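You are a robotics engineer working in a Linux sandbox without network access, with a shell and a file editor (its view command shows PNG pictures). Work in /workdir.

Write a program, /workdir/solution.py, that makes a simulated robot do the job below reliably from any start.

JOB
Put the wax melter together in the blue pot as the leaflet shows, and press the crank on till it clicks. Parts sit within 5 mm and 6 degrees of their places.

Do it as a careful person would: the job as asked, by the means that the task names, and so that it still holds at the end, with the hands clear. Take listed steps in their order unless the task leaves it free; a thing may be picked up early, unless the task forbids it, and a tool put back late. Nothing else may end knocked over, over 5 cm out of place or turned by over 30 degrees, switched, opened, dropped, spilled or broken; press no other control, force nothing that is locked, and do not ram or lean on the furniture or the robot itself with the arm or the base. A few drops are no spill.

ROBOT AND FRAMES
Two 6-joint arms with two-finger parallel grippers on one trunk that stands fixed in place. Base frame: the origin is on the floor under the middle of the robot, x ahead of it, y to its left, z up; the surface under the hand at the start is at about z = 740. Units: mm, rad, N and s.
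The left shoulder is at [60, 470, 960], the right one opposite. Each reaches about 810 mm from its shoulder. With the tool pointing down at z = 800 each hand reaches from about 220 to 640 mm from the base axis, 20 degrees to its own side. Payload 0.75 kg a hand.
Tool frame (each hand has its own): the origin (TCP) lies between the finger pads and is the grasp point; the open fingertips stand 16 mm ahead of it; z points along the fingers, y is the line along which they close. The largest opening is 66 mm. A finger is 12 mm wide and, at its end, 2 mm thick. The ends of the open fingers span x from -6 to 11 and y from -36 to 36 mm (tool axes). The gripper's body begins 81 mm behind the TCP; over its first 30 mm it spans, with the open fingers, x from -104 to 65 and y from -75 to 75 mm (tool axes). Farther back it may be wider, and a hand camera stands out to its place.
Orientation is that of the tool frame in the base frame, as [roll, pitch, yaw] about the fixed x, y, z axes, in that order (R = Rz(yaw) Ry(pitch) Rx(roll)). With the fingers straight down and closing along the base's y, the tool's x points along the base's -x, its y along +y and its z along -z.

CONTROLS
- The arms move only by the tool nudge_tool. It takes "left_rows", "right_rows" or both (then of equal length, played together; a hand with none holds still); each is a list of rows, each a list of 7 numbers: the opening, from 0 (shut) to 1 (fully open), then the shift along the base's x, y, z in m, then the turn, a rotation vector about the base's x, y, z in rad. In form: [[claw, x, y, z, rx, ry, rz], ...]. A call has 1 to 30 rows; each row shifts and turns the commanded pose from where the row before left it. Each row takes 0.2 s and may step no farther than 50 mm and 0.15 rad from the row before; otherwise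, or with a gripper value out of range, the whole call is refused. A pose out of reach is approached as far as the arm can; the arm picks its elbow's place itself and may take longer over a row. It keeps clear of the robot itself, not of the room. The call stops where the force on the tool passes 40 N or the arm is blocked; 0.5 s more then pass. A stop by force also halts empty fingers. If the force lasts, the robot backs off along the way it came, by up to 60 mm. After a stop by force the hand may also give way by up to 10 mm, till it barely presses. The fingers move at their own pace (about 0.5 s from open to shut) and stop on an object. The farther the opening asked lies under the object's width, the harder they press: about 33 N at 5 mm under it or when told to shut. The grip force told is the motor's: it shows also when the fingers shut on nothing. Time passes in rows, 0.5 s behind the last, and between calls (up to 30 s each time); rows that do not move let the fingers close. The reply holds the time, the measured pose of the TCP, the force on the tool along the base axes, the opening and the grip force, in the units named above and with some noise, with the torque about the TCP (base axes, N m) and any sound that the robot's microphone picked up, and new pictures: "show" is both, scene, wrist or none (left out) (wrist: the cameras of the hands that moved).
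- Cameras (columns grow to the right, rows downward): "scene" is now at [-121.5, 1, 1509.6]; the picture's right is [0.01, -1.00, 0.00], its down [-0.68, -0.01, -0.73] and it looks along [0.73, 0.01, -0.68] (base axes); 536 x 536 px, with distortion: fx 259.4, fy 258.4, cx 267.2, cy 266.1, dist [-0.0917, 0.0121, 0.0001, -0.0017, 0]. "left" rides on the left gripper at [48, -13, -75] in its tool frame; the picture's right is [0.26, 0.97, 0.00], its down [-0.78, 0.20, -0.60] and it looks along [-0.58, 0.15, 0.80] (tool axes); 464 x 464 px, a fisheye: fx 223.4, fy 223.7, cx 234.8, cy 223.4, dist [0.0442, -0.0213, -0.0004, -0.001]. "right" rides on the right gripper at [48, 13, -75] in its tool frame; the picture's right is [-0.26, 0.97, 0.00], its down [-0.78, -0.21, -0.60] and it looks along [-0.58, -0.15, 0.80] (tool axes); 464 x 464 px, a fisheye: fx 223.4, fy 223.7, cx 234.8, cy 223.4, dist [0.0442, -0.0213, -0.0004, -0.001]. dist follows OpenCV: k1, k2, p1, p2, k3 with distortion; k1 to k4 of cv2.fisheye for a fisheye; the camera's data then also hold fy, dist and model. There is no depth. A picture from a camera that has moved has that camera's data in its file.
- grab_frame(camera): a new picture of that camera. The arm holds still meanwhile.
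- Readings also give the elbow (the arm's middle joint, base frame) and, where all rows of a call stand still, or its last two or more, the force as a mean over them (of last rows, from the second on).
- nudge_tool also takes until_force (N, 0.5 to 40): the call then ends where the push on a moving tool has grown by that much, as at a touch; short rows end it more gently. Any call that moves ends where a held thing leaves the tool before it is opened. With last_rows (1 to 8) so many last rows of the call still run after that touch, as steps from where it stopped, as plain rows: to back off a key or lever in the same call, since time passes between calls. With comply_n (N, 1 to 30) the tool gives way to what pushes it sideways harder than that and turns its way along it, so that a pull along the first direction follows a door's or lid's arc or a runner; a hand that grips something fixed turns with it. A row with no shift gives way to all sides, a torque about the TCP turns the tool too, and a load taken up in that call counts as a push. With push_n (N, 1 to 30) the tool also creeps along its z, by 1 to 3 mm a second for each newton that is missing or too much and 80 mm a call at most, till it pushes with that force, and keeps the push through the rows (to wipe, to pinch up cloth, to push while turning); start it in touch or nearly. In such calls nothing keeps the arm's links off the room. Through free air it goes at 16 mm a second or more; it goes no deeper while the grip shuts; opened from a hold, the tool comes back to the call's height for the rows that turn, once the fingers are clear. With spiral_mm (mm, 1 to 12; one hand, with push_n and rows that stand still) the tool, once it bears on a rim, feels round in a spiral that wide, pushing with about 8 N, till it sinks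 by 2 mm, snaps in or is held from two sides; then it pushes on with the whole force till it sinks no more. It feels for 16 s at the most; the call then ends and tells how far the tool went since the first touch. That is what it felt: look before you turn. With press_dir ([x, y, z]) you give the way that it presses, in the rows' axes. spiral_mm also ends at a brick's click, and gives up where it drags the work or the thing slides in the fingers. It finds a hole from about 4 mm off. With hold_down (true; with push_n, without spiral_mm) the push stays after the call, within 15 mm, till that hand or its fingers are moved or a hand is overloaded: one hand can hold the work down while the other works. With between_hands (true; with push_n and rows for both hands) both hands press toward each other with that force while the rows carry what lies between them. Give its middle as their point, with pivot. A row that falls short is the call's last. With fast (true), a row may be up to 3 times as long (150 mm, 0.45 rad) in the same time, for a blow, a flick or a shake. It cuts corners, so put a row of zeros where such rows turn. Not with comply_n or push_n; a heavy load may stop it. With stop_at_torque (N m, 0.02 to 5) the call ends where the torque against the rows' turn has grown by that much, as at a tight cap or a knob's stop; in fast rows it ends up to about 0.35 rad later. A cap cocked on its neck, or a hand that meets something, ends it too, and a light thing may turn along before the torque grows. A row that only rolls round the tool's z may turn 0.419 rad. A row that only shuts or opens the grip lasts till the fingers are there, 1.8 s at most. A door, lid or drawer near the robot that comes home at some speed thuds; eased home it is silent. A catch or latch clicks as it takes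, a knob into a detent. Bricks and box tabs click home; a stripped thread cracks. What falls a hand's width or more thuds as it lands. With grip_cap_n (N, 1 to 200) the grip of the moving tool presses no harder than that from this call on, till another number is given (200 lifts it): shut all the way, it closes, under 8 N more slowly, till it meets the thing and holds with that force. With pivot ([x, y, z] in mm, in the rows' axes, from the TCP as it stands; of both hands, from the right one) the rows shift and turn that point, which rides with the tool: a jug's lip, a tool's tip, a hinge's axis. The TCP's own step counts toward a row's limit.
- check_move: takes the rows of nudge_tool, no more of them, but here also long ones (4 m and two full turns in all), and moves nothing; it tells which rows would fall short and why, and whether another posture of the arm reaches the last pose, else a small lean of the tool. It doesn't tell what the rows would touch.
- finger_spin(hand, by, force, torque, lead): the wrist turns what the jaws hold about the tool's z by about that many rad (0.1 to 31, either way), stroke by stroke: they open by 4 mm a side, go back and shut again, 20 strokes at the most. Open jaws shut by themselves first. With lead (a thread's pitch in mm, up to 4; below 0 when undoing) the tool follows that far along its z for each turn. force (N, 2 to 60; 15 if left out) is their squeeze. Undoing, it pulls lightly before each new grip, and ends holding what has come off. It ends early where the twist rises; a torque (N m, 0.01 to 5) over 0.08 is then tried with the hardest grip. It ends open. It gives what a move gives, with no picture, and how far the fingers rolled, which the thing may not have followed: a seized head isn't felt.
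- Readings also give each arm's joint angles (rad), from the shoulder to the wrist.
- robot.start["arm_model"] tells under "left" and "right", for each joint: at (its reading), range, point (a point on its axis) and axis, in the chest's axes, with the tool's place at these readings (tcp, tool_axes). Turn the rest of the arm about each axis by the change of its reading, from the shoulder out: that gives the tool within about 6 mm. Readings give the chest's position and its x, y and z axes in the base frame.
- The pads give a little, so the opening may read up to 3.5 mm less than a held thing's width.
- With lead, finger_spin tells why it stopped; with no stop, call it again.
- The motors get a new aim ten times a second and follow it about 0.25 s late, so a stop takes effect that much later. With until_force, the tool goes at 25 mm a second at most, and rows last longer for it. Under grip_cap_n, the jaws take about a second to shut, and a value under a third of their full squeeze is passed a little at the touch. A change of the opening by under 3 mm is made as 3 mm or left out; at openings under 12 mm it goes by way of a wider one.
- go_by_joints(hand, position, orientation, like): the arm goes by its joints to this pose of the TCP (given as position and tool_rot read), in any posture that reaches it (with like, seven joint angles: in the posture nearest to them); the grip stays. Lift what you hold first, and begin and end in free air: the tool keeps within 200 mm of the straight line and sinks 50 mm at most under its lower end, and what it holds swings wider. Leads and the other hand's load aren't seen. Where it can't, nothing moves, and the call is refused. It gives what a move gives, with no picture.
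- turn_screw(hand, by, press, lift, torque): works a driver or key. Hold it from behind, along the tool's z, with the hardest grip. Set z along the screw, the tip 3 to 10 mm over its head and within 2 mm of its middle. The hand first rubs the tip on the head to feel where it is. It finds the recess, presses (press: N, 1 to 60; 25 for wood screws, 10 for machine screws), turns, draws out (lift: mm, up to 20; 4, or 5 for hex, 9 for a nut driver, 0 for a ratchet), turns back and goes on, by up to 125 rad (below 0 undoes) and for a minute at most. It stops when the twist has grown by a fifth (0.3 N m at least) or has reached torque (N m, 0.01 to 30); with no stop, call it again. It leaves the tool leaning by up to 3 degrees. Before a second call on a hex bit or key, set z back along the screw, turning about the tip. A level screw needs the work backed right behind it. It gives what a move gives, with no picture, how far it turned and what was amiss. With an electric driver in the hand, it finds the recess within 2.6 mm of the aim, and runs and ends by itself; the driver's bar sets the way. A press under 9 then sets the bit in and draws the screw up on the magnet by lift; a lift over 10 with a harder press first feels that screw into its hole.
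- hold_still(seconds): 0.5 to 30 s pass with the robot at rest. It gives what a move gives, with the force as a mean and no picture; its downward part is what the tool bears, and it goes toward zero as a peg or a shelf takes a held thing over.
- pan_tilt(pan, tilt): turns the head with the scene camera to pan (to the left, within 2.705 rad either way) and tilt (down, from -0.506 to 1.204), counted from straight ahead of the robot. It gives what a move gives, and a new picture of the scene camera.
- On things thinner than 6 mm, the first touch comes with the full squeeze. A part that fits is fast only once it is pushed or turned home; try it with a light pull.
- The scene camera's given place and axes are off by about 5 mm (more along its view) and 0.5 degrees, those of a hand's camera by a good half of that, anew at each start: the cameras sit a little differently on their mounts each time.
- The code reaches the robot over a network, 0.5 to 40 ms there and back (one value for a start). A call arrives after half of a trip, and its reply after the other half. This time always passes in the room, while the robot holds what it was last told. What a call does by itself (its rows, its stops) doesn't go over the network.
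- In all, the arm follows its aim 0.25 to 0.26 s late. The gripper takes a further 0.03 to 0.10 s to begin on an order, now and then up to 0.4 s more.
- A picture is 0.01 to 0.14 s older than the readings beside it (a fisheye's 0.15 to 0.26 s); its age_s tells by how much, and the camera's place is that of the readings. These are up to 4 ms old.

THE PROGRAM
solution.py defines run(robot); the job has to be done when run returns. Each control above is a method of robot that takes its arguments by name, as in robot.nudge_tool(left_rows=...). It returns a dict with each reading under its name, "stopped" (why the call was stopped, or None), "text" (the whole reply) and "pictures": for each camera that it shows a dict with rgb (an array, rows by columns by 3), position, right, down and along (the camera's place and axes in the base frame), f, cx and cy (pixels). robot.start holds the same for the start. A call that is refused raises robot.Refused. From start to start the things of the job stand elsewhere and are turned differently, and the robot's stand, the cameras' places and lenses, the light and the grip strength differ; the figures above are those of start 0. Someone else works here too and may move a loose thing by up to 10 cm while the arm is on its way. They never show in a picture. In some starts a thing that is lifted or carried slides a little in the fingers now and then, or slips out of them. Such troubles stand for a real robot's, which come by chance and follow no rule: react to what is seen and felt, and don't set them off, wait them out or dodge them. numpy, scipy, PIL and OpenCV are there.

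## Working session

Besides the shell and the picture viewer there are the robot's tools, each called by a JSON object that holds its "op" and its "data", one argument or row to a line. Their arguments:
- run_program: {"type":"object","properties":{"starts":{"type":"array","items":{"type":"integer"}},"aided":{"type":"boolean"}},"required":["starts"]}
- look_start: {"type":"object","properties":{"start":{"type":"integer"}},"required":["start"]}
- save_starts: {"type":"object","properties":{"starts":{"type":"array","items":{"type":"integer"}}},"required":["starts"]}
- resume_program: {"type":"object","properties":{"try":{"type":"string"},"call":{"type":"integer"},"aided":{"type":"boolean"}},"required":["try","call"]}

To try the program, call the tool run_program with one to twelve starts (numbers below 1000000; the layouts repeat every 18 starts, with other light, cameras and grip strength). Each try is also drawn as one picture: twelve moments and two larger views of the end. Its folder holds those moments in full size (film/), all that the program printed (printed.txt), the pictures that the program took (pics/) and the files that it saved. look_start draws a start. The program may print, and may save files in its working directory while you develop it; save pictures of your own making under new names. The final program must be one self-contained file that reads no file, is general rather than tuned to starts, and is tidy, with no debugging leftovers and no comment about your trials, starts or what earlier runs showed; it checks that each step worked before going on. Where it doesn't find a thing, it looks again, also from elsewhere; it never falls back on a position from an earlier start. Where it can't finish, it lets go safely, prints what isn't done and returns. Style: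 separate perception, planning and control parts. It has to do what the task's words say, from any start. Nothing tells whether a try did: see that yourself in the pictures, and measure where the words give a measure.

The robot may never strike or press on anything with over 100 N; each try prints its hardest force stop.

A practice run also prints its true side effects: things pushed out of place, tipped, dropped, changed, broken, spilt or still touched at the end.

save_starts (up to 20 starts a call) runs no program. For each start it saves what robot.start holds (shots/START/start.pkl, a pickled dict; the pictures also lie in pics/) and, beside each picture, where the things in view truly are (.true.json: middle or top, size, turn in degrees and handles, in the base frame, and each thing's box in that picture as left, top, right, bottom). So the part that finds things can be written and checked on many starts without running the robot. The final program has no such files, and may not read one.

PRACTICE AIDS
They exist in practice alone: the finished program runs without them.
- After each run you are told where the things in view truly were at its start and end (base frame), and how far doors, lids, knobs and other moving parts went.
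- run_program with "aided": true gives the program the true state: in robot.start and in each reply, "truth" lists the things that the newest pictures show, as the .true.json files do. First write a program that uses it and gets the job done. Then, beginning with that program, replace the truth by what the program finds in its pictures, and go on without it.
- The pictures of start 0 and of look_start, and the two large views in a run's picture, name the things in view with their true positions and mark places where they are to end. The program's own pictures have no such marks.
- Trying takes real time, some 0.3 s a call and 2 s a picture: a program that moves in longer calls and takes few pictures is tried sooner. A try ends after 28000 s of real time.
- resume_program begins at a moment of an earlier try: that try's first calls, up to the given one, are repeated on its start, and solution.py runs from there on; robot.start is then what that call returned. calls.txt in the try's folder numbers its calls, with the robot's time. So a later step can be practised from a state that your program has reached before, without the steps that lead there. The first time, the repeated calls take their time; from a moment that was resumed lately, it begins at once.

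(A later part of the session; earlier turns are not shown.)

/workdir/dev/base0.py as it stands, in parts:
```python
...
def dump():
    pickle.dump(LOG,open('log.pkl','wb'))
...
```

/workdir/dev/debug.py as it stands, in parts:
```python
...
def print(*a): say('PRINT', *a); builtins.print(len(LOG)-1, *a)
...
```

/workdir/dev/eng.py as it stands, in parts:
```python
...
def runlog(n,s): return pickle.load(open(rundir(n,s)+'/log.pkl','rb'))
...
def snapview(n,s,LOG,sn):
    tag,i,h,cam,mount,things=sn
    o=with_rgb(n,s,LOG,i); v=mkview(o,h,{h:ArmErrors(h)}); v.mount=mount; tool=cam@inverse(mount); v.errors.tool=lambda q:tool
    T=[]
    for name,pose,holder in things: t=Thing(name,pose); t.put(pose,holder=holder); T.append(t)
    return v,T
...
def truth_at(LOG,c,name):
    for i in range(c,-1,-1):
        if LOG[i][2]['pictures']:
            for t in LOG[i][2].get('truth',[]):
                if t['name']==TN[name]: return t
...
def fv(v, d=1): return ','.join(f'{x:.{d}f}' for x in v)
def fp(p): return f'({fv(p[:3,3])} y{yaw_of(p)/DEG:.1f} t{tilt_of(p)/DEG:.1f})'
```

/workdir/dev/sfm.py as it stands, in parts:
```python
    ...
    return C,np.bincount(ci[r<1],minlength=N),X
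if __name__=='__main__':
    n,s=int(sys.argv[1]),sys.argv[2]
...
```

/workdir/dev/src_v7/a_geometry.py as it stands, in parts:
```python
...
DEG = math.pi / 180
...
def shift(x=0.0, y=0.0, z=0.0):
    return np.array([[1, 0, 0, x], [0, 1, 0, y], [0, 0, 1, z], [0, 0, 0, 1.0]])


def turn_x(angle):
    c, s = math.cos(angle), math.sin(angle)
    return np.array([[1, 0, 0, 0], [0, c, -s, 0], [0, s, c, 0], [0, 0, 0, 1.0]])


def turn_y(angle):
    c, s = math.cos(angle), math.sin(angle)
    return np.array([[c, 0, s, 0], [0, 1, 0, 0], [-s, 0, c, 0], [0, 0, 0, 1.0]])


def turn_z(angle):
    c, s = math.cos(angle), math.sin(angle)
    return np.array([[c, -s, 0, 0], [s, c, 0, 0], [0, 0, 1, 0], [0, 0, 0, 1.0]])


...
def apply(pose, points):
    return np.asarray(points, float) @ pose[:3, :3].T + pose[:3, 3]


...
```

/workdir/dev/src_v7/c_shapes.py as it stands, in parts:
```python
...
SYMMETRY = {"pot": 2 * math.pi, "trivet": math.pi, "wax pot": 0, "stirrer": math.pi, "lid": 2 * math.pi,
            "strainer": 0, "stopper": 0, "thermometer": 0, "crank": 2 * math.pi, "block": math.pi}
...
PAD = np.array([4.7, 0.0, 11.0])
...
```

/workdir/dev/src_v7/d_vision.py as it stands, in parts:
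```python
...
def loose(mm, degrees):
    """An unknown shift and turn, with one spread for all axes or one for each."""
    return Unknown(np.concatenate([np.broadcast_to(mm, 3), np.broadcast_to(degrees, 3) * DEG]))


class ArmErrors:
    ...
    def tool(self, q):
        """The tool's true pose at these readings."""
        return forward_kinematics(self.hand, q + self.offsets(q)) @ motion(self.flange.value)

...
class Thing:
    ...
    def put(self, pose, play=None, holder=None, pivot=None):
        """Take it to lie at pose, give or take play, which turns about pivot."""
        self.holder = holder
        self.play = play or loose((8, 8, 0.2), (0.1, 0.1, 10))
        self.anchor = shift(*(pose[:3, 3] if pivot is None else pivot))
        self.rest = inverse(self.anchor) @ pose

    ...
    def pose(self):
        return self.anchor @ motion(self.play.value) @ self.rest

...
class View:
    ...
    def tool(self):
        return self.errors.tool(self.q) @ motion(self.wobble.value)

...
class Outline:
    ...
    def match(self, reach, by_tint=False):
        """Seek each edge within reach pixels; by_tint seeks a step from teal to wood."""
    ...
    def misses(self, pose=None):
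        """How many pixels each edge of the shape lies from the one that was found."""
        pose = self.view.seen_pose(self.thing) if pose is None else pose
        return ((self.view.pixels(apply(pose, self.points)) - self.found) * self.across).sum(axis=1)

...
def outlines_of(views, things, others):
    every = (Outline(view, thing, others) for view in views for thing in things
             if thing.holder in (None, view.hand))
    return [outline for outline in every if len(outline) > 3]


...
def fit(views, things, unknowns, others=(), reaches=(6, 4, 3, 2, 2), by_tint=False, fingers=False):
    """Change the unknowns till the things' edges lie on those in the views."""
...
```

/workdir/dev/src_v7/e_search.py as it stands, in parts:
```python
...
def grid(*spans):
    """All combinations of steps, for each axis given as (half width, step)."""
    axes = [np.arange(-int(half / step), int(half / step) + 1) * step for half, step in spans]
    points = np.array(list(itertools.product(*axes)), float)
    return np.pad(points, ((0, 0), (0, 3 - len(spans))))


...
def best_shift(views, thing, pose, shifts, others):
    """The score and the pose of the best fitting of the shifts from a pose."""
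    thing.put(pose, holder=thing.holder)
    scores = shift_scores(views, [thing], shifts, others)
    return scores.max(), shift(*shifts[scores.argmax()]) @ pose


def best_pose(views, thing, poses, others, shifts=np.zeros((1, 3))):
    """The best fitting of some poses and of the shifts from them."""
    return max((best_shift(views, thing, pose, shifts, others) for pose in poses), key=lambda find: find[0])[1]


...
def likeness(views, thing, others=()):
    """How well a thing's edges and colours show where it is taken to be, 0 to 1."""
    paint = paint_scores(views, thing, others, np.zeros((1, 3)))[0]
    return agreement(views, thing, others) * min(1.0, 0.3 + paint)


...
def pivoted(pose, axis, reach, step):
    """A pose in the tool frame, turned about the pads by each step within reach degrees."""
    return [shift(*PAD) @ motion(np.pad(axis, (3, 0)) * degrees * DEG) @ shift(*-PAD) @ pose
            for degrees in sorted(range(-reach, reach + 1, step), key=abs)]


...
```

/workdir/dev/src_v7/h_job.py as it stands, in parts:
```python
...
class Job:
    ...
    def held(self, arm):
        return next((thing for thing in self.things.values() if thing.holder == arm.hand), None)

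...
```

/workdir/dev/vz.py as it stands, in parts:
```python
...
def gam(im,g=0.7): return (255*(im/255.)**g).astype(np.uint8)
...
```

```bash
cd /workdir && for d in runs/*; do [ -f $d/log.pkl ] && [ -d $d/pics ] && echo -n "$(basename $d) "; done; echo; cat dev/eng.py; cat src/d_vision.py; sed -n 1,145p src/e_search.py
```

```text
025_start120 025_start122 025_start126 025_start127 025_start129 025_start130 025_start80 025_start91 
import glob,pickle,sys,time,os
for f in sorted(glob.glob('/workdir/src/[a-y]_*.py')): exec(compile(open(f).read(),f,'exec'))
from vz import load,mont,lab,gam
np.set_printoptions(precision=2,suppress=True,linewidth=200)
NAMES={'water pot':'pot','trivet':'trivet','wax pot':'wax pot','stirrer':'stirrer','melter lid':'lid','wax strainer':'strainer','stopper':'stopper','dial thermometer':'thermometer','crank':'crank','stirrer block':'block','lid tray':'tray','pot tray':'tray'}
def true_pose(t,side=1):
    n=NAMES[t['name']]; c=t['centre']; y=(t['yaw']+90)*DEG
    if n=='crank':
        if t['tilt']>45: return shift(*c)@turn_z(y)@turn_x(side*88*DEG)@shift(26,0,-18)
        return shift(*c)@turn_z(y)@shift(26,0,-18)
    return shift(c[0],c[1],t['foot_top_z'][0])@turn_z(y)@shift({'pot':-11,'lid':-19}.get(n,0))
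def true_things(truth): return {t['name']:Thing(NAMES[t['name']],true_pose(t)) for t in truth if t['name'] in NAMES}
def read_tool(o,h): return pose_of(o[h+'_position'],Rotation.from_euler('xyz',o[h+'_tool_rot']).as_matrix())
def mkview(o,h,E,pic=None):
    if h=='scene': return View(o['pictures'][h])
    return View((pic or o)['pictures'][h],E[h],read_tool(o,h),o[h+'_gripper_width'])
def draw(view,things,zoom=2,focus=None,size=None,fingers=False,others=()):
    ol=outlines_of([view],things,[*things,*others])+(outlines_of([view],view.fingers,[]) if fingers else [])
    im=gam(view.lens['rgb'][...,::-1]); x0=y0=0; n=im.shape[0]
    if focus is not None:
        P=np.vstack([o.pixels for o in ol if o.thing is focus] or [np.array([[0,0],[n,n]])]); c=(P.min(0)+P.max(0))/2; n=(P.max(0)-P.min(0)).max()+14; x0,y0=c-n/2
    if size: zoom=size/n
    N=size or int(n*zoom)
    im=cv2.warpAffine(im,np.array([[zoom,0,-x0*zoom],[0,zoom,-y0*zoom]],float),(N,N),flags=cv2.INTER_CUBIC)
    for o in ol:
        for p in (o.pixels-(x0,y0))*zoom: cv2.circle(im,(int(p[0]*16),int(p[1]*16)),14,(255,0,255),-1,cv2.LINE_AA,4)
    return im
def all_truth(L): return list({t['name']:t for o in L[::-1] for t in o.get('truth',[])}.values())
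def rundir(n,s): return glob.glob(f'/workdir/runs/{n:03d}_*start{s}')[0]
def runlog(n,s): return pickle.load(open(rundir(n,s)+'/log.pkl','rb'))
def with_rgb(n,s,LOG,i):
    o=dict(LOG[i][2]); o['pictures']={c:dict(p,rgb=cv2.imread(f'{rundir(n,s)}/pics/{i:03d}_{c}.png')[...,::-1].copy()) for c,p in o['pictures'].items()}; return o
def snapview(n,s,LOG,sn):
    tag,i,h,cam,mount,things=sn
    o=with_rgb(n,s,LOG,i); v=mkview(o,h,{h:ArmErrors(h)}); v.mount=mount; tool=cam@inverse(mount); v.errors.tool=lambda q:tool
    T=[]
    for name,pose,holder in things: t=Thing(name,pose); t.put(pose,holder=holder); T.append(t)
    return v,T
def with_rgb(n,s,LOG,i):
    nums=sorted({int(os.path.basename(f).split('_')[0]) for f in glob.glob(rundir(n,s)+'/pics/*.png')}); idx=[j for j,l in enumerate(LOG) if l[2]['pictures']]
    k=nums[idx.index(i)-len(idx)] if i in idx else 0
    o=dict(LOG[i][2]); o['pictures']={c:dict(p,rgb=cv2.imread(f'{rundir(n,s)}/pics/{k:03d}_{c}.png')[...,::-1].copy()) for c,p in o['pictures'].items()}; return o
def groups(n,s,tags=None):
    LOG,SNAP=runlog(n,s); out=[]; last=None
    for sn in SNAP:
        if tags and sn[0] not in tags: last=None; continue
        same=last is not None and last[0]==sn[0] and last[1]<sn[1] and len(last[5])==len(sn[5]) and all(np.allclose(a[1],b[1]) for a,b in zip(last[5],sn[5]))
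        if same: out[-1].append(sn)
        else: out.append([sn])
        last=sn
    return LOG,out
def group_views(n,s,LOG,g):
    V=[]
    for sn in g: v,T=snapview(n,s,LOG,sn); v.call=sn[1]; V.append(v)
    return V,T
TN={v:k for k,v in NAMES.items()}
def truth_at(LOG,c,name):
    for i in range(c,-1,-1):
        if LOG[i][2]['pictures']:
            for t in LOG[i][2].get('truth',[]):
                if t['name']==TN[name]: return t
def run_errors(n,s):
    D=pickle.load(open(rundir(n,s)+'/errors.pkl','rb')); E={h:ArmErrors(h) for h in SIDE}
    for h in SIDE:
        for u,v in zip(E[h].unknowns(),D[h]): u.value[:]=v
    return E
def fv(v, d=1): return ','.join(f'{x:.{d}f}' for x in v)
def fp(p): return f'({fv(p[:3,3])} y{yaw_of(p)/DEG:.1f} t{tilt_of(p)/DEG:.1f})'
# =============================================================================
# Perception
# =============================================================================


class Unknown:
    """Numbers that a fit may change, each expected within its spread of zero."""

    def __init__(self, spread):
        self.spread = np.array(spread, float)
        self.value = np.zeros(len(self.spread))


def loose(mm, degrees):
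    """An unknown shift and turn, with one spread for all axes or one for each."""
    return Unknown(np.concatenate([np.broadcast_to(mm, 3), np.broadcast_to(degrees, 3) * DEG]))


class ArmErrors:
    """How an arm's tool and camera truly lie, given what its motors read."""

    def __init__(self, hand):
        self.hand = hand
        self.joints = Unknown(np.array([1.2, 0.5, 1, 3, 2, 2.5]) * DEG)
        self.gains = Unknown(np.full(6, 0.35 * DEG))
        self.flange = loose(1.5, 0.15)
        self.mount = loose(2.5, 0.3)

    def unknowns(self):
        return [self.joints, self.gains, self.flange, self.mount]

    def offsets(self, q):
        return self.joints.value + self.gains.value * (q - MIDDLE_POSTURE)

    def tool(self, q):
        """The tool's true pose at these readings."""
        return forward_kinematics(self.hand, q + self.offsets(q)) @ motion(self.flange.value)

    def angles(self, pose):
        """The readings at which the tool truly has this pose; None out of reach."""
        q = inverse_kinematics(self.hand, pose @ inverse(motion(self.flange.value)))
        return None if q is None else q - self.offsets(q)

    def jacobian(self, q, point):
        """How a point of the tool frame shifts, and the tool turns, with each joint."""
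        poses = [self.tool(q + step) @ shift(*point) for step in [0, *np.eye(6) * 1e-5]]
        return np.array([difference(poses[0], pose) for pose in poses[1:]]).T / 1e-5


class Thing:
    """A shape with a pose: in the base frame, or in the tool frame of its holder."""

    def __init__(self, name, pose, solids=None):
        self.name = name
        self.solids = solids or SHAPES[name]
        self.points = np.vstack([c for s in self.solids for c in s.edges(np.array([999.0, 0, 0]))])[:, :3]
        self.middle = (self.points.min(axis=0) + self.points.max(axis=0)) / 2
        self.radius = length(self.points - self.middle).max() + 3
        self.put(pose)

    def put(self, pose, play=None, holder=None, pivot=None):
        """Take it to lie at pose, give or take play, which turns about pivot."""
        self.holder = holder
        self.play = play or loose((8, 8, 0.2), (0.1, 0.1, 10))
        self.anchor = shift(*(pose[:3, 3] if pivot is None else pivot))
        self.rest = inverse(self.anchor) @ pose

    @property
    def pose(self):
        return self.anchor @ motion(self.play.value) @ self.rest

    @property
    def position(self):
        return self.pose[:3, 3]


def sample(image, pixels):
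    pixels = pixels.astype(np.float32)
    return cv2.remap(image, pixels[..., 0], pixels[..., 1], cv2.INTER_LINEAR,
                     borderMode=cv2.BORDER_REPLICATE)


class View:
    """One picture, with the means to tell where a point shows in it."""

    def __init__(self, picture, errors=None, tool=None, opening=0.0):
        self.lens = picture
        self.errors = errors
        self.hand = errors.hand if errors else None
        self.image = cv2.GaussianBlur((picture["rgb"].astype(np.float32) / 255) ** 0.7, (0, 0), 0.6)
        axes = np.column_stack([picture["right"], picture["down"], picture["along"]])
        self.mount = pose_of(picture["position"], Rotation.from_matrix(axes).as_matrix())
        self.fingers = []
        if errors:
            self.q = inverse_kinematics(self.hand, tool)
            self.mount = inverse(tool) @ self.mount
            self.wobble = loose(0.4, 0.15)
            self.fingers = [finger_thing(self.hand, side, opening) for side in (-1, 1)]
        else:
            self.wobble = loose(6.0, 0.6)

    @property
    def tool(self):
        return self.errors.tool(self.q) @ motion(self.wobble.value)

    def camera(self, holder=None):
        """The camera's pose in the base frame, or in its tool's if holder is given."""
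        if not self.errors:
            return self.mount @ motion(self.wobble.value)
        mount = self.mount @ motion(self.errors.mount.value)
        return mount if holder else self.tool @ mount

    def seen_pose(self, thing):
        return inverse(self.camera(thing.holder)) @ thing.pose

    def pixels(self, points):
        """Where points, given in the camera's frame, show in the picture."""
        x, y, z = np.moveaxis(points, -1, 0)
        k = self.lens["dist"]
        if self.lens["model"] == "fisheye":
            r = np.hypot(x, y) + 1e-9
            angle = np.minimum(np.arctan2(r, z), 1.5)
            a2 = angle * angle
            gain = angle * (1 + a2 * (k[0] + a2 * (k[1] + a2 * (k[2] + a2 * k[3])))) / r
            u, v = x * gain, y * gain
        else:
            x, y = x / np.maximum(z, 1), y / np.maximum(z, 1)
            r2 = x * x + y * y
            gain = 1 + r2 * (k[0] + r2 * (k[1] + r2 * k[4]))
            u = x * gain + 2 * k[2] * x * y + k[3] * (r2 + 2 * x * x)
            v = y * gain + k[2] * (r2 + 2 * y * y) + 2 * k[3] * x * y
        return np.stack([self.lens["f"] * u + self.lens["cx"],
                         self.lens["fy"] * v + self.lens["cy"]], axis=-1)

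    def in_frame(self, pixels, margin=5):
        rows, columns = self.image.shape[:2]
        u, v = np.moveaxis(pixels, -1, 0)
        inside = (u > margin) & (v > margin) & (u < columns - margin) & (v < rows - margin)
        if self.lens["model"] == "fisheye":
            inside &= np.hypot(u - self.lens["cx"], v - self.lens["cy"]) < 1.05 * self.lens["f"]
            inside &= v < 0.86 * rows
        return inside

    def project(self, points, holder=None):
        return self.pixels(apply(inverse(self.camera(holder)), points))

    def colours(self, pixels):
        return sample(self.image, pixels)

    def grain(self):
        """The doubled direction of each edge as a vector, short where the edge is faint."""
        smooth = cv2.GaussianBlur(self.image, (0, 0), 0.9)
        dx, dy = (cv2.Sobel(smooth, -1, *order) / 8 for order in ((1, 0), (0, 1)))
        xx, yy, xy = ((a * b).sum(axis=2) for a, b in ((dx, dx), (dy, dy), (dx, dy)))
        return np.dstack([xx - yy, 2 * xy]) / (xx + yy + 0.02 ** 2)[..., None]

    def hidden(self, points, things):
        """Which points, given in the camera's frame, lie behind things or fingers."""
        rays = unit(points)
        ends = points - 1.2 * rays
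        hidden = np.zeros(len(points), bool)
        for thing in self.fingers + [t for t in things if t.holder in (None, self.hand)]:
            pose = self.seen_pose(thing)
            near = ~hidden & (length(np.cross(rays, apply(pose, thing.middle))) < thing.radius)
            if near.any():
                back = inverse(pose)
                local = apply(back, ends[near])
                hidden[near] = np.any([s.cuts(back[:3, 3], local) for s in thing.solids], axis=0)
        return hidden


def finger_thing(hand, side, opening):
    blade = Convex(FINGER_BLADE * (1, side, 1), [(0, 1), (1, 4), (2, 5)])
    thing = Thing("finger", np.eye(4), [blade, Convex(FINGER_ROOT * (1, side, 1), [])])
    thing.radius = 120.0
    thing.put(shift(y=side * opening / 2), holder=hand)
    return thing


def coolness(colours):
    """Above zero for blue and teal, below for wood."""
    return (colours[..., 2] - colours[..., 0]) / (colours[..., 2] + colours[..., 0] + 0.1)


class Outline:
    """The edges of one thing that one view should show, and where it does show them."""

    STEP = 0.5

    def __init__(self, view, thing, others):
        self.view, self.thing = view, thing
        pose = view.seen_pose(thing)
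        curves = [c for solid in thing.solids for c in solid.edges(inverse(pose)[:3, 3])]
        rows = np.vstack(curves)
        curve = np.repeat(np.arange(len(curves)), [len(c) for c in curves])
        points = apply(pose, rows[:, :3])
        pixels = view.pixels(points)
        along = view.pixels(apply(pose, rows[:, :3] + 0.1 * rows[:, 3:])) - pixels
        keep = view.in_frame(pixels)
        if thing not in view.fingers:
            keep[keep] = ~view.hidden(points[keep], {thing, *others})
        self.points, self.pixels, self.curve = rows[keep, :3], pixels[keep], curve[keep]
        self.along = unit(along[keep])
        self.across = self.along[:, ::-1] * (-1, 1)
        self.weight = np.minimum(length(along[keep]) * 10 * EDGE_SPACING / 3, 1)

    def __len__(self):
        return len(self.points)

    def profiles(self, reach):
        """Offsets across the edges, and the colours found there."""
        offsets = np.arange(-reach - 1.5, reach + 1.51, self.STEP)
        line = self.pixels[:, None] + offsets[:, None] * self.across[:, None]
        colours = sum(self.view.colours(line + s * self.along[:, None]) for s in (-1, 0, 1)) / 3
        return offsets[2:-2], colours

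    def match(self, reach, by_tint=False):
        """Seek each edge within reach pixels; by_tint seeks a step from teal to wood."""
        offsets, colours = self.profiles(reach)
        if by_tint:
            cool = np.clip(coolness(colours), -0.03, 0.15)
            slope = cool[:, :-4] - cool[:, 4:]
        else:
            slope = length(colours[:, 3:-1] - colours[:, 1:-3])
        peak = (slope[:, 1:-1] >= slope[:, :-2]) & (slope[:, 1:-1] > slope[:, 2:])
        nearness = np.exp(-0.5 * (offsets[1:-1] / (0.6 * reach)) ** 2)
        best = 1 + (peak * slope[:, 1:-1] * nearness).argmax(axis=1)
        rows = np.arange(len(self))
        before, top, after = (slope[rows, best + k] for k in (-1, 0, 1))
        fraction = 0.5 * (before - after) / np.minimum(before - 2 * top + after, -1e-9)
        offset = offsets[best] + self.STEP * np.clip(fraction, -0.5, 0.5)
        self.found = self.pixels + offset[:, None] * self.across
        self.contrast = peak[rows, best - 1] * np.clip((top - 0.008) / 0.025, 0, 1)
        self.trust = self.weight * self.contrast * np.where(self.crowded(), 0.2, 1)

    def crowded(self):
        """Which edges run so near to another one that the two blur together."""
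        i, j = cKDTree(self.pixels).query_pairs(5.0, output_type="ndarray").T
        gap = abs(((self.pixels[i] - self.pixels[j]) * self.across[i]).sum(axis=1))
        parallel = abs((self.across[i] * self.across[j]).sum(axis=1)) > 0.9
        close = parallel & (self.curve[i] != self.curve[j]) & (gap > 0.6) & (gap < 3.0)
        return np.isin(np.arange(len(self)), np.concatenate([i[close], j[close]]))

    def misses(self, pose=None):
        """How many pixels each edge of the shape lies from the one that was found."""
        pose = self.view.seen_pose(self.thing) if pose is None else pose
        return ((self.view.pixels(apply(pose, self.points)) - self.found) * self.across).sum(axis=1)

    def unknowns(self):
        errors = self.view.errors
        if self.thing.holder:
            return [self.thing.play, errors.mount]
        return [self.thing.play, self.view.wobble] + (errors.unknowns() if errors else [])


def outlines_of(views, things, others):
    every = (Outline(view, thing, others) for view in views for thing in things
             if thing.holder in (None, view.hand))
    return [outline for outline in every if len(outline) > 3]


def adjust(outlines, unknowns, tolerance):
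    """One robust Gauss-Newton step that lays the outlines on their matches."""
    ends = np.cumsum([len(u.value) for u in unknowns])
    columns = {u: np.arange(end - len(u.value), end) for u, end in zip(unknowns, ends)}
    spread = np.concatenate([u.spread for u in unknowns])
    now = np.concatenate([u.value for u in unknowns]) / spread
    blocks = []
    for outline in outlines:
        free = [u for u in outline.unknowns() if u in columns]
        miss, slopes = outline.misses(), []
        for unknown in free:
            for k, size in enumerate(unknown.spread):
                unknown.value[k] += 1e-3 * size
                slopes.append((outline.misses() - miss) / 1e-3)
                unknown.value[k] -= 1e-3 * size
        if free:
            index = np.concatenate([columns[u] for u in free])
            blocks.append((index, np.array(slopes).T, miss, outline.trust))
    step = np.zeros(len(now))
    for _ in range(4):
        matrix, vector = np.eye(len(now)), now.copy()
        for index, slopes, miss, trust in blocks:
            left = (miss + slopes @ step[index]) / tolerance
            weighted = slopes.T * (trust / (1 + left ** 2) ** 1.5 / tolerance ** 2)
            matrix[np.ix_(index, index)] += weighted @ slopes
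            vector[index] += weighted @ miss
        step = -np.linalg.solve(matrix, vector)
    for unknown, index in columns.items():
        unknown.value += step[index] * unknown.spread


def fit(views, things, unknowns, others=(), reaches=(6, 4, 3, 2, 2), by_tint=False, fingers=False):
    """Change the unknowns till the things' edges lie on those in the views."""
    for reach in reaches:
        outlines = outlines_of(views, things, [*things, *others])
        if fingers:
            outlines += [o for view in views for o in outlines_of([view], view.fingers, [])]
        for outline in outlines:
            outline.match(reach, by_tint)
        adjust(outlines, unknowns, max(0.35 * reach, 0.7))


def agreement(views, thing, others=()):
    """The share of a thing's edges that the views show where they should be."""
    good, total = 0.0, 6.0 * len(views)
    for outline in outlines_of(views, [thing], others):
        outline.match(4)
        good += (outline.weight * outline.contrast * np.exp(-0.5 * (outline.misses() / 1.2) ** 2)).sum()
        total += outline.weight.sum()
    return good / total


def has_colour(colours, name):
    hue, saturation, value = np.moveaxis(cv2.cvtColor(colours, cv2.COLOR_RGB2HSV), -1, 0)
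    if name in ("grey", "white"):
        return (saturation < 0.25) & (value > (0.6 if name == "white" else 0))
    middle, width, least = {"teal": (185, 21, 0.2), "blue": (222, 14, 0.35),
                            "red": (355, 18, 0.25), "brass": (60, 25, 0.3)}[name]
    return (abs(wrapped(hue - middle, 360)) < width) & (saturation > least)


def grid(*spans):
    """All combinations of steps, for each axis given as (half width, step)."""
    axes = [np.arange(-int(half / step), int(half / step) + 1) * step for half, step in spans]
    points = np.array(list(itertools.product(*axes)), float)
    return np.pad(points, ((0, 0), (0, 3 - len(spans))))


def edge_scores(outline, shifts):
    """How well the picture's edges run along an outline, for each shift of its thing."""
    view, thing = outline.view, outline.thing
    some = np.unique(np.linspace(0, len(outline) - 1, 90).astype(int))
    pixels = view.project(apply(thing.pose, outline.points[some]) + shifts[:, None], thing.holder)
    x, y = outline.across[some].T
    along = (sample(view.grain, pixels) * np.column_stack([x * x - y * y, 2 * x * y])).sum(axis=2)
    return along @ outline.weight[some] / outline.weight[some].sum()


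def paint_of(thing):
    """A thing's painted points; the upright stirrer has none, as it mirrors what is round it."""
    if thing.name == "stirrer" and not is_level(thing.pose):
        return []
    return PAINT.get(thing.name, [])[:None if thing.solids == SHAPES[thing.name] else 1]


def paint_scores(views, thing, others, shifts):
    """The share of a thing's painted points that show their colour, for each shift."""
    shares, weights = [], []
    for colour, points in paint_of(thing):
        good, total = np.full(len(shifts), 0.5), 1
        for view in views:
            seen = apply(view.seen_pose(thing), points)
            clear = view.in_frame(view.pixels(seen)) & ~view.hidden(seen, set(others) - {thing})
            if clear.any():
                spots = apply(thing.pose, points[clear]) + shifts[:, None]
                good += has_colour(view.colours(view.project(spots, thing.holder)), colour).sum(axis=1)
                total += clear.sum()
        shares.append(good / total)
        weights.append(min(total, 8))
    return np.average(shares, 0, weights) if shares else np.ones(len(shifts))


def shift_scores(views, things, shifts, others):
    """How well things, the first one's colour included, fit the views after each shift."""
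    good, total = np.zeros(len(shifts)), 8.0 * len(views)
    for outline in outlines_of(views, things, others):
        good += edge_scores(outline, shifts) * outline.weight.sum()
        total += outline.weight.sum()
    return (good / total + 0.3) * (paint_scores(views, things[0], others, shifts) + 0.3)


def best_shift(views, thing, pose, shifts, others):
    """The score and the pose of the best fitting of the shifts from a pose."""
    thing.put(pose, holder=thing.holder)
    scores = shift_scores(views, [thing], shifts, others)
    return scores.max(), shift(*shifts[scores.argmax()]) @ pose


def best_pose(views, thing, poses, others, shifts=np.zeros((1, 3))):
    """The best fitting of some poses and of the shifts from them."""
    return max((best_shift(views, thing, pose, shifts, others) for pose in poses), key=lambda find: find[0])[1]


def strongest(finds, count, apart):
    """The poses of the best of the (score, pose) pairs that lie apart from each other."""
    chosen = []
    for _, pose in sorted(finds, key=lambda find: -find[0]):
        gaps = (length(difference(pose, other) * (1, 1, 1, 50, 50, 50)) for other in chosen)
        if len(chosen) < count and all(gap > apart for gap in gaps):
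            chosen.append(pose)
    return chosen


def likeness(views, thing, others=()):
    """How well a thing's edges and colours show where it is taken to be, 0 to 1."""
    paint = paint_scores(views, thing, others, np.zeros((1, 3)))[0]
    return agreement(views, thing, others) * min(1.0, 0.3 + paint)


def turns_near(thing, reach):
    """Its pose at each degree within reach, if its edges tell how it is turned."""
    reach = reach if SYMMETRY[thing.name] or is_lying(thing.pose) else 0
    return [spun(thing.pose, degrees * DEG) for degrees in sorted(range(-reach, reach + 1), key=abs)]


def loosen(thing, pose, mm, height, tilt):
    """Put a resting thing at pose, with some play in the ways that it can move."""
    if is_lying(pose):
        play = loose((mm, mm, 1.5), 5)
    else:
        play = loose((mm, mm, height), (tilt, tilt, 3 if SYMMETRY[thing.name] else 0.01))
    thing.put(pose, play, pivot=apply(pose, thing.middle))


def track(views, thing, others, mm=12, degrees=9):
    """Fit a resting thing that is within so many mm and degrees of its pose; returns its likeness."""
    if mm > 3:
        thing.put(best_pose(views, thing, [thing.pose], others, grid((mm, 1.5), (mm, 1.5))))
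    pose = best_pose(views, thing, turns_near(thing, degrees), others, grid(*[(min(mm, 3), 1)] * 2))
    loosen(thing, pose, 3, 0.7, 0.8 if thing.name in STALKED else 0.3)
    fit(views, [thing], [thing.play], others)
    return likeness(views, thing, others)


def track_lean(views, thing, others, pivot, mm, degrees):
    """Fit a thing that may lean in its seat, about a point of its own, within so many mm and degrees."""
    about, step = shift(*pivot), degrees / 4
    poses = [thing.pose @ about @ motion(np.pad(lean * DEG, (3, 0))) @ inverse(about)
             for lean in sorted(grid((degrees, step), (degrees, step)), key=length)]
    pose = best_pose(views, thing, poses, others, grid(*[(mm, mm / 3)] * 3))
    thing.put(pose, loose(mm / 3, (step, step, 2 if SYMMETRY[thing.name] else 0.01)), pivot=apply(pose, pivot))
    fit(views, [thing], [thing.play], others, (4, 3, 2))


def track_stack(views, things, heights, others):
    """Fit things that rest on one another at known heights: as one, then those on show each by itself."""
    for thing, z in zip(things, heights):
        thing.put(at_height(upright(thing.pose @ shift(*thing.middle)) @ shift(*-thing.middle), z))
    shown = [thing for thing in things if thing.name in BULKY or thing is things[-1]]
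    shifts = grid((10.5, 1.5), (10.5, 1.5))
    moved = shift(*shifts[shift_scores(views, shown, shifts, others).argmax()])
    together, pivot = loose((3, 3, 2), (0.3, 0.3, 2)), things[0].position + (0, 0, POT_HEIGHT)
    for thing in things:
        thing.put(moved @ thing.pose, together, pivot=pivot)
    fit(views, shown, [together], others, (5, 4, 3, 2))
    for thing in things:
        play = loose((0.6, 0.6, 0.15), (0.1, 0.1, 0.3 if SYMMETRY[thing.name] else 0.01))
        thing.put(thing.pose, play, pivot=apply(thing.pose, thing.middle))
    fit(views, shown, [thing.play for thing in shown], others, (3, 2, 2))


def pivoted(pose, axis, reach, step):
    """A pose in the tool frame, turned about the pads by each step within reach degrees."""
    return [shift(*PAD) @ motion(np.pad(axis, (3, 0)) * degrees * DEG) @ shift(*-PAD) @ pose
            for degrees in sorted(range(-reach, reach + 1, step), key=abs)]
```

```bash
cd /workdir/dev && cat > t31.py <<'E'
from eng import *
ims=[]
for s in (122,):
    LOG,SNAP=runlog(25,s)
    for sn in SNAP:
        if sn[0]!='held': continue
        v,T=snapview(25,s,LOG,sn); t=[x for x in T if x.holder][0]
        if t.name!='thermometer' or sn[1] in (376,416): continue
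        raw=gam(v.lens['rgb'][...,::-1])[110:260,160:310]
        a=cv2.resize(raw,(400,400),interpolation=cv2.INTER_CUBIC); b=a.copy()
        for o in outlines_of([v],[t],[t]):
            for p in (o.pixels-(160,110)+.5)*400/150-.5: cv2.circle(b,(int(p[0]*16),int(p[1]*16)),14,(255,0,255),-1,cv2.LINE_AA,4)
        ims.append(np.vstack([a,b]))
cv2.imwrite('/tmp/h.png',np.hstack(ims))
E
python3 t31.py
```

```text
(no output)
```

View /tmp/h.png

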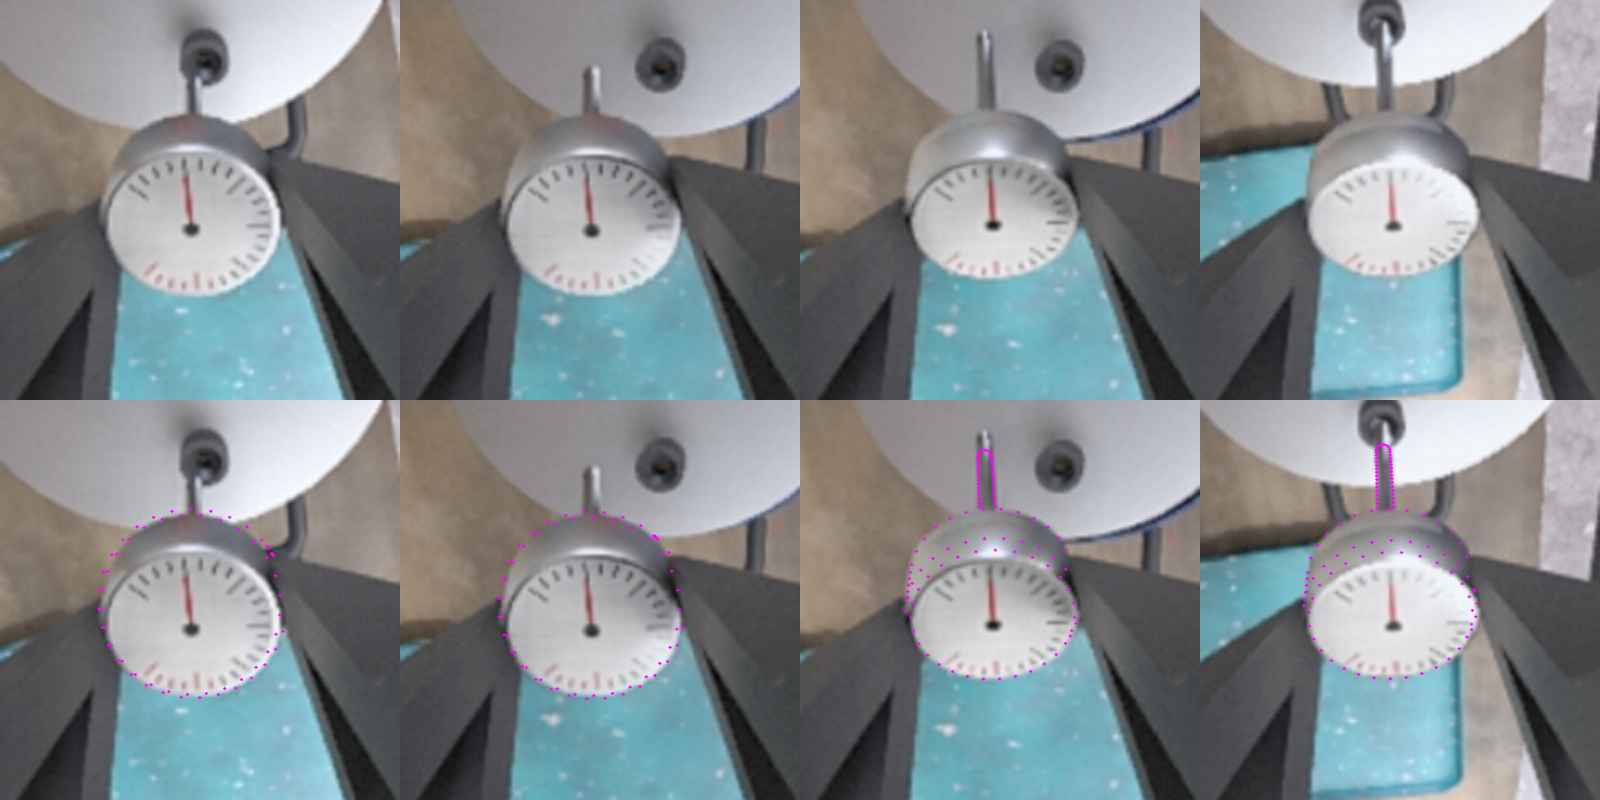

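```bash
cd /workdir/dev && cat > t32.py <<'E'
from eng import *
def cases(runs):
    for n,s in runs:
        LOG,SNAP=runlog(n,s)
        for sn in SNAP:
            if sn[0]!='held': continue
            v,T=snapview(n,s,LOG,sn); t=[x for x in T if x.holder][0]
            yield s,sn[1],v,t,T,truth_at(LOG,sn[1],t.name)
def gt(v,t,T):
    g=tot=0
    for o in outlines_of([v],[t],T):
        o.match(4); g+=(o.weight*o.contrast*np.exp(-.5*(o.misses()/1.2)**2)).sum(); tot+=o.weight.sum()
    return g,tot
if __name__=='__main__':
  for s,c,v,t,T,tr in cases([(25,122),(25,126)]):
    if t.name!='thermometer' or c in (367,376,416): continue
    print(s,c,'true tilt',tr['tilt'],tr['foot_top_z'])
    exp=shift(*PAD)@turn_y(0)@turn_x(math.pi)@shift(z=-59)
    for deg in range(-30,31,6):
        p=shift(*PAD)@turn_y(deg*DEG)@shift(*-PAD)@exp
        t0=time.time()
        sc,p=best_shift([v],t,p,grid((9,1.5),(1,1),(15,1.5)),T); t1=time.time()
        t.put(p,loose((1.5,.7,1.5),(1,2,2)),v.hand,PAD); fit([v],[t],[t.play],T,(7,5,4,3,2))
        print('  ',deg,f'{sc:.2f} like {likeness([v],t,T):.2f}',fv(gt(v,t,T)),'dial',fv(apply(t.pose,(0,0,59))-PAD),'swing',fv([math.degrees(math.atan2(-t.pose[0,2],-t.pose[2,2]))]),fp(v.tool@t.pose),f'{t1-t0:.2f} {time.time()-t1:.2f}')
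E
python3 t32.py
```

```text
122 357 true tilt 1 [880.0, 951.0]
   -30 1.24 like 0.52 33.1,57.6 dial -9.5,-0.8,14.9 swing -30.1 (294.2,85.1,884.7 y-92.5 t34.7) 0.03 0.03
   -24 1.21 like 0.52 34.3,60.2 dial -8.2,-0.8,15.1 swing -24.0 (294.0,78.5,881.1 y-92.7 t28.5) 0.01 0.03
   -18 1.27 like 0.52 37.9,66.3 dial -7.2,-0.8,15.6 swing -17.6 (293.6,71.5,877.7 y-92.8 t22.2) 0.01 0.03
   -12 1.25 like 0.49 36.5,68.7 dial -5.6,-0.7,15.0 swing -11.9 (293.1,64.5,876.2 y-92.9 t16.5) 0.01 0.03
   -6 1.12 like 0.52 42.8,76.4 dial -5.5,-1.0,15.1 swing -6.0 (292.9,58.4,874.7 y-93.1 t10.5) 0.01 0.03
   0 1.09 like 0.68 59.1,81.4 dial 0.3,0.3,7.9 swing 1.2 (291.3,44.7,880.5 y-93.2 t3.6) 0.01 0.03
   6 1.07 like 0.73 66.5,84.8 dial 0.2,0.5,8.2 swing 3.9 (290.2,42.1,880.1 y-93.3 t0.8) 0.01 0.03
   12 0.98 like 0.62 63.3,96.0 dial 1.7,0.9,6.5 swing 11.3 (289.0,33.0,882.0 y-93.7 t6.8) 0.01 0.03
   18 0.87 like 0.54 58.2,101.9 dial 1.2,0.1,8.7 swing 15.5 (291.8,29.2,880.7 y-92.3 t11.2) 0.01 0.03
   24 0.82 like 0.50 55.9,106.7 dial 1.8,-0.2,10.1 swing 20.2 (290.4,24.1,880.3 y-93.5 t15.7) 0.01 0.03
   30 0.74 like 0.46 56.9,117.8 dial -5.0,-1.4,14.2 swing 26.7 (290.6,24.9,878.9 y-94.7 t22.2) 0.01 0.03
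122 386 true tilt 22 [880.0, 962.0]
   -30 0.92 like 0.64 41.0,58.5 dial -1.6,0.9,9.9 swing -30.2 (299.0,72.2,892.6 y-82.2 t27.5) 0.02 0.03
   -24 0.97 like 0.64 39.4,56.0 dial -1.4,0.7,11.7 swing -24.1 (300.4,66.1,888.5 y-83.5 t22.1) 0.01 0.03
   -18 0.97 like 0.61 41.9,62.5 dial -1.4,0.7,13.0 swing -18.4 (301.4,60.5,885.6 y-84.8 t17.4) 0.01 0.03
   -12 0.94 like 0.58 42.8,67.7 dial 0.3,0.8,11.8 swing -11.9 (301.8,52.2,885.6 y-86.0 t12.9) 0.01 0.03
   -6 0.83 like 0.57 41.6,66.5 dial -1.1,0.0,14.1 swing -5.9 (303.0,47.4,883.0 y-87.0 t10.5) 0.01 0.03
   0 0.84 like 0.63 55.5,82.7 dial 0.1,-0.0,13.3 swing 3.3 (304.2,37.0,884.5 y-88.7 t13.6) 0.01 0.03
   6 1.04 like 0.71 68.4,90.0 dial 0.4,0.1,13.3 swing 9.2 (303.4,30.6,885.5 y-89.7 t17.2) 0.01 0.03
   12 0.97 like 0.78 80.8,97.5 dial 1.0,0.3,12.5 swing 14.2 (302.1,25.0,887.5 y-91.1 t20.9) 0.01 0.03
   18 1.00 like 0.75 80.7,101.3 dial 1.3,0.4,12.1 swing 15.3 (301.7,23.7,888.3 y-91.9 t21.8) 0.01 0.03
   24 0.82 like 0.58 65.3,106.1 dial -0.4,0.4,14.1 swing 21.4 (301.2,19.4,888.4 y-94.2 t27.1) 0.01 0.03
   30 0.70 like 0.52 61.4,112.8 dial -0.8,0.1,14.0 swing 27.4 (299.5,14.4,891.2 y-96.1 t32.4) 0.01 0.03
122 403 true tilt 8 [890.0, 964.0]
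   -30 1.00 like 0.56 37.2,60.5 dial -2.4,0.5,11.8 swing -30.0 (278.8,79.9,906.0 y-80.4 t40.2) 0.02 0.03
   -24 0.99 like 0.54 33.3,56.0 dial -2.6,-0.2,14.1 swing -23.8 (280.3,75.5,899.9 y-80.7 t34.0) 0.01 0.02
   -18 1.00 like 0.58 40.2,63.1 dial -1.2,-0.1,13.0 swing -18.1 (281.1,69.1,897.7 y-80.5 t28.3) 0.01 0.03
   -12 1.02 like 0.52 38.7,68.4 dial -0.3,-0.5,13.9 swing -11.5 (282.7,62.3,893.8 y-80.5 t21.7) 0.01 0.03
   -6 0.96 like 0.55 42.0,70.6 dial -1.4,-0.5,14.6 swing -4.7 (284.4,57.1,891.2 y-80.9 t14.9) 0.01 0.03
   0 0.92 like 0.56 47.0,78.6 dial -0.3,-0.6,13.8 swing 0.3 (284.4,50.7,890.6 y-80.8 t9.9) 0.01 0.03
   6 1.03 like 0.68 67.2,93.2 dial 0.5,-0.7,13.1 swing 9.4 (286.3,40.6,890.3 y-80.7 t0.7) 0.01 0.03
   12 1.10 like 0.68 70.4,97.8 dial 1.1,-0.2,12.7 swing 13.3 (286.1,35.9,890.6 y-81.2 t3.2) 0.01 0.03
   18 1.05 like 0.68 74.8,103.6 dial 1.6,0.0,12.0 swing 17.1 (285.8,31.2,891.6 y-81.8 t7.1) 0.01 0.03
   24 0.92 like 0.62 72.0,110.6 dial 2.4,0.3,10.7 swing 24.1 (286.2,23.1,894.0 y-82.3 t14.1) 0.01 0.03
   30 0.76 like 0.55 66.7,114.4 dial 2.5,0.6,13.5 swing 27.4 (286.9,20.3,892.2 y-82.2 t17.3) 0.01 0.03
126 331 true tilt 1 [892.0, 964.0]
   -30 1.15 like 0.51 33.7,59.9 dial -8.8,-1.4,2.8 swing -30.0 (352.6,1.8,898.3 y-157.1 t30.0) 0.03 0.03
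   -24 1.14 like 0.50 35.3,65.2 dial -9.2,-1.6,4.2 swing -24.1 (348.2,-0.7,894.2 y-157.4 t24.2) 0.01 0.03
   -18 1.16 like 0.52 40.2,71.3 dial -6.9,-1.2,5.9 swing -17.1 (339.5,-3.5,889.9 y-156.9 t17.2) 0.01 0.03
   -12 1.14 like 0.62 48.6,72.9 dial -5.8,-1.3,5.3 swing -9.7 (331.8,-6.9,888.8 y-156.9 t9.8) 0.01 0.03
   -6 1.17 like 0.60 53.0,82.6 dial -4.4,-0.9,3.8 swing -5.4 (326.5,-9.3,889.6 y-156.8 t5.5) 0.01 0.03
   0 1.10 like 0.70 66.8,89.6 dial -1.9,-0.2,1.2 swing -0.4 (318.9,-10.8,892.1 y-156.5 t0.7) 0.01 0.03
   6 0.92 like 0.59 62.2,98.9 dial -0.4,0.2,-0.5 swing 7.1 (310.5,-14.6,894.1 y-156.7 t7.0) 0.01 0.03
   12 0.79 like 0.59 64.3,102.7 dial 0.9,0.8,-2.4 swing 11.8 (304.5,-16.0,896.9 y-157.0 t11.7) 0.01 0.03
   18 0.65 like 0.53 63.1,113.3 dial -4.5,-1.3,4.1 swing 16.1 (305.6,-15.8,891.4 y-158.4 t16.2) 0.01 0.03
   24 0.61 like 0.39 48.1,116.9 dial -5.2,-1.6,4.0 swing 24.3 (299.5,-19.9,894.5 y-157.9 t24.3) 0.01 0.03
   30 0.57 like 0.33 42.1,120.3 dial 4.2,-1.6,8.5 swing 31.5 (285.6,-27.9,893.3 y-156.2 t31.4) 0.01 0.03
```

```bash
cd /workdir/dev && nproc && cat > t33.py <<'E'
from t32 import *
import multiprocessing as mp
def cands(view,thing,others):
    def fitted(pose):
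        turns = pivoted(pose, pose[:3, 2], 20 if SYMMETRY[thing.name] else 0, 1)
        pose = best_pose([view], thing, turns, others, grid((2, 1), (1, 1)))
        thing.put(pose, loose((1.5, 0.7, 1.5), (1, 2, 2)), view.hand, PAD)
        fit([view], [thing], [thing.play], others, (7, 5, 4, 3, 2))
        return likeness([view], thing, others), *gt(view,thing,others), thing.pose
    e=thing.pose; out=[(None,9,*fitted(e))]
    for d,p in zip(sorted(range(-30,31,3),key=abs),pivoted(e,(0,1,0),30,3)):
        sc,p=best_shift([view],thing,p,grid((9, 1.5), (1, 1), (12, 1.5)),others)
        out.append((d,sc,*fitted(p)))
    return out
def work(s):
    R=[]; rng=np.random.RandomState(s)
    for s,c,v,t,T,tr in cases([(25,s)]):
        ref=t.pose
        if s==122 and t.name=='thermometer':
            if c not in (357,386,403): continue
            t.put(shift(*PAD)@shift(z={357:8,386:12,403:12}[c])@turn_y({357:4,386:15,403:18}[c]*DEG)@turn_x(math.pi)@shift(z=-59),holder=v.hand); ref=cands(v,t,T)[0][-1]
        for dz,sw,tw in [(0,0,0),(4,2,3),(7,-2,-6),(10,2,8),(3,8,0),(3,-8,0),(5,14,0)]:
            e=shift(*rng.normal(0,(1.,.3,.8)))@shift(z=-dz)@shift(*PAD)@turn_y(-sw*DEG)@turn_z(tw*DEG)@shift(*-PAD)@ref
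            t.put(e,holder=v.hand); t0=time.time()
            R.append((s,c,t.name,(dz,sw),ref,e,v.tool,cands(v,t,T),time.time()-t0))
    return R
if __name__=='__main__':
    cv2.setNumThreads(1)
    with mp.Pool(4) as p: R=sum(p.map(work,[122,120,80,91,126,127,129,130],1),[])
    pickle.dump(R,open('/tmp/held.pkl','wb'))
E
OMP_NUM_THREADS=1 OPENBLAS_NUM_THREADS=1 timeout 570 python3 t33.py; ls -la /tmp/held.pkl
```

```text
2ls: cannot access '/tmp/held.pkl': No such file or directory
```

```bash
cd /workdir/dev && pkill -f t33.py; sed -i 's/mp.Pool(4)/mp.Pool(2)/' t33.py && OMP_NUM_THREADS=1 OPENBLAS_NUM_THREADS=1 timeout 2400 python3 t33.py; ls -la /tmp/held.pkl
```

```text
Still running in the background as job /tmp/bash_jobs.1000/ba7fc9f0b3eb (pid 2696).
```

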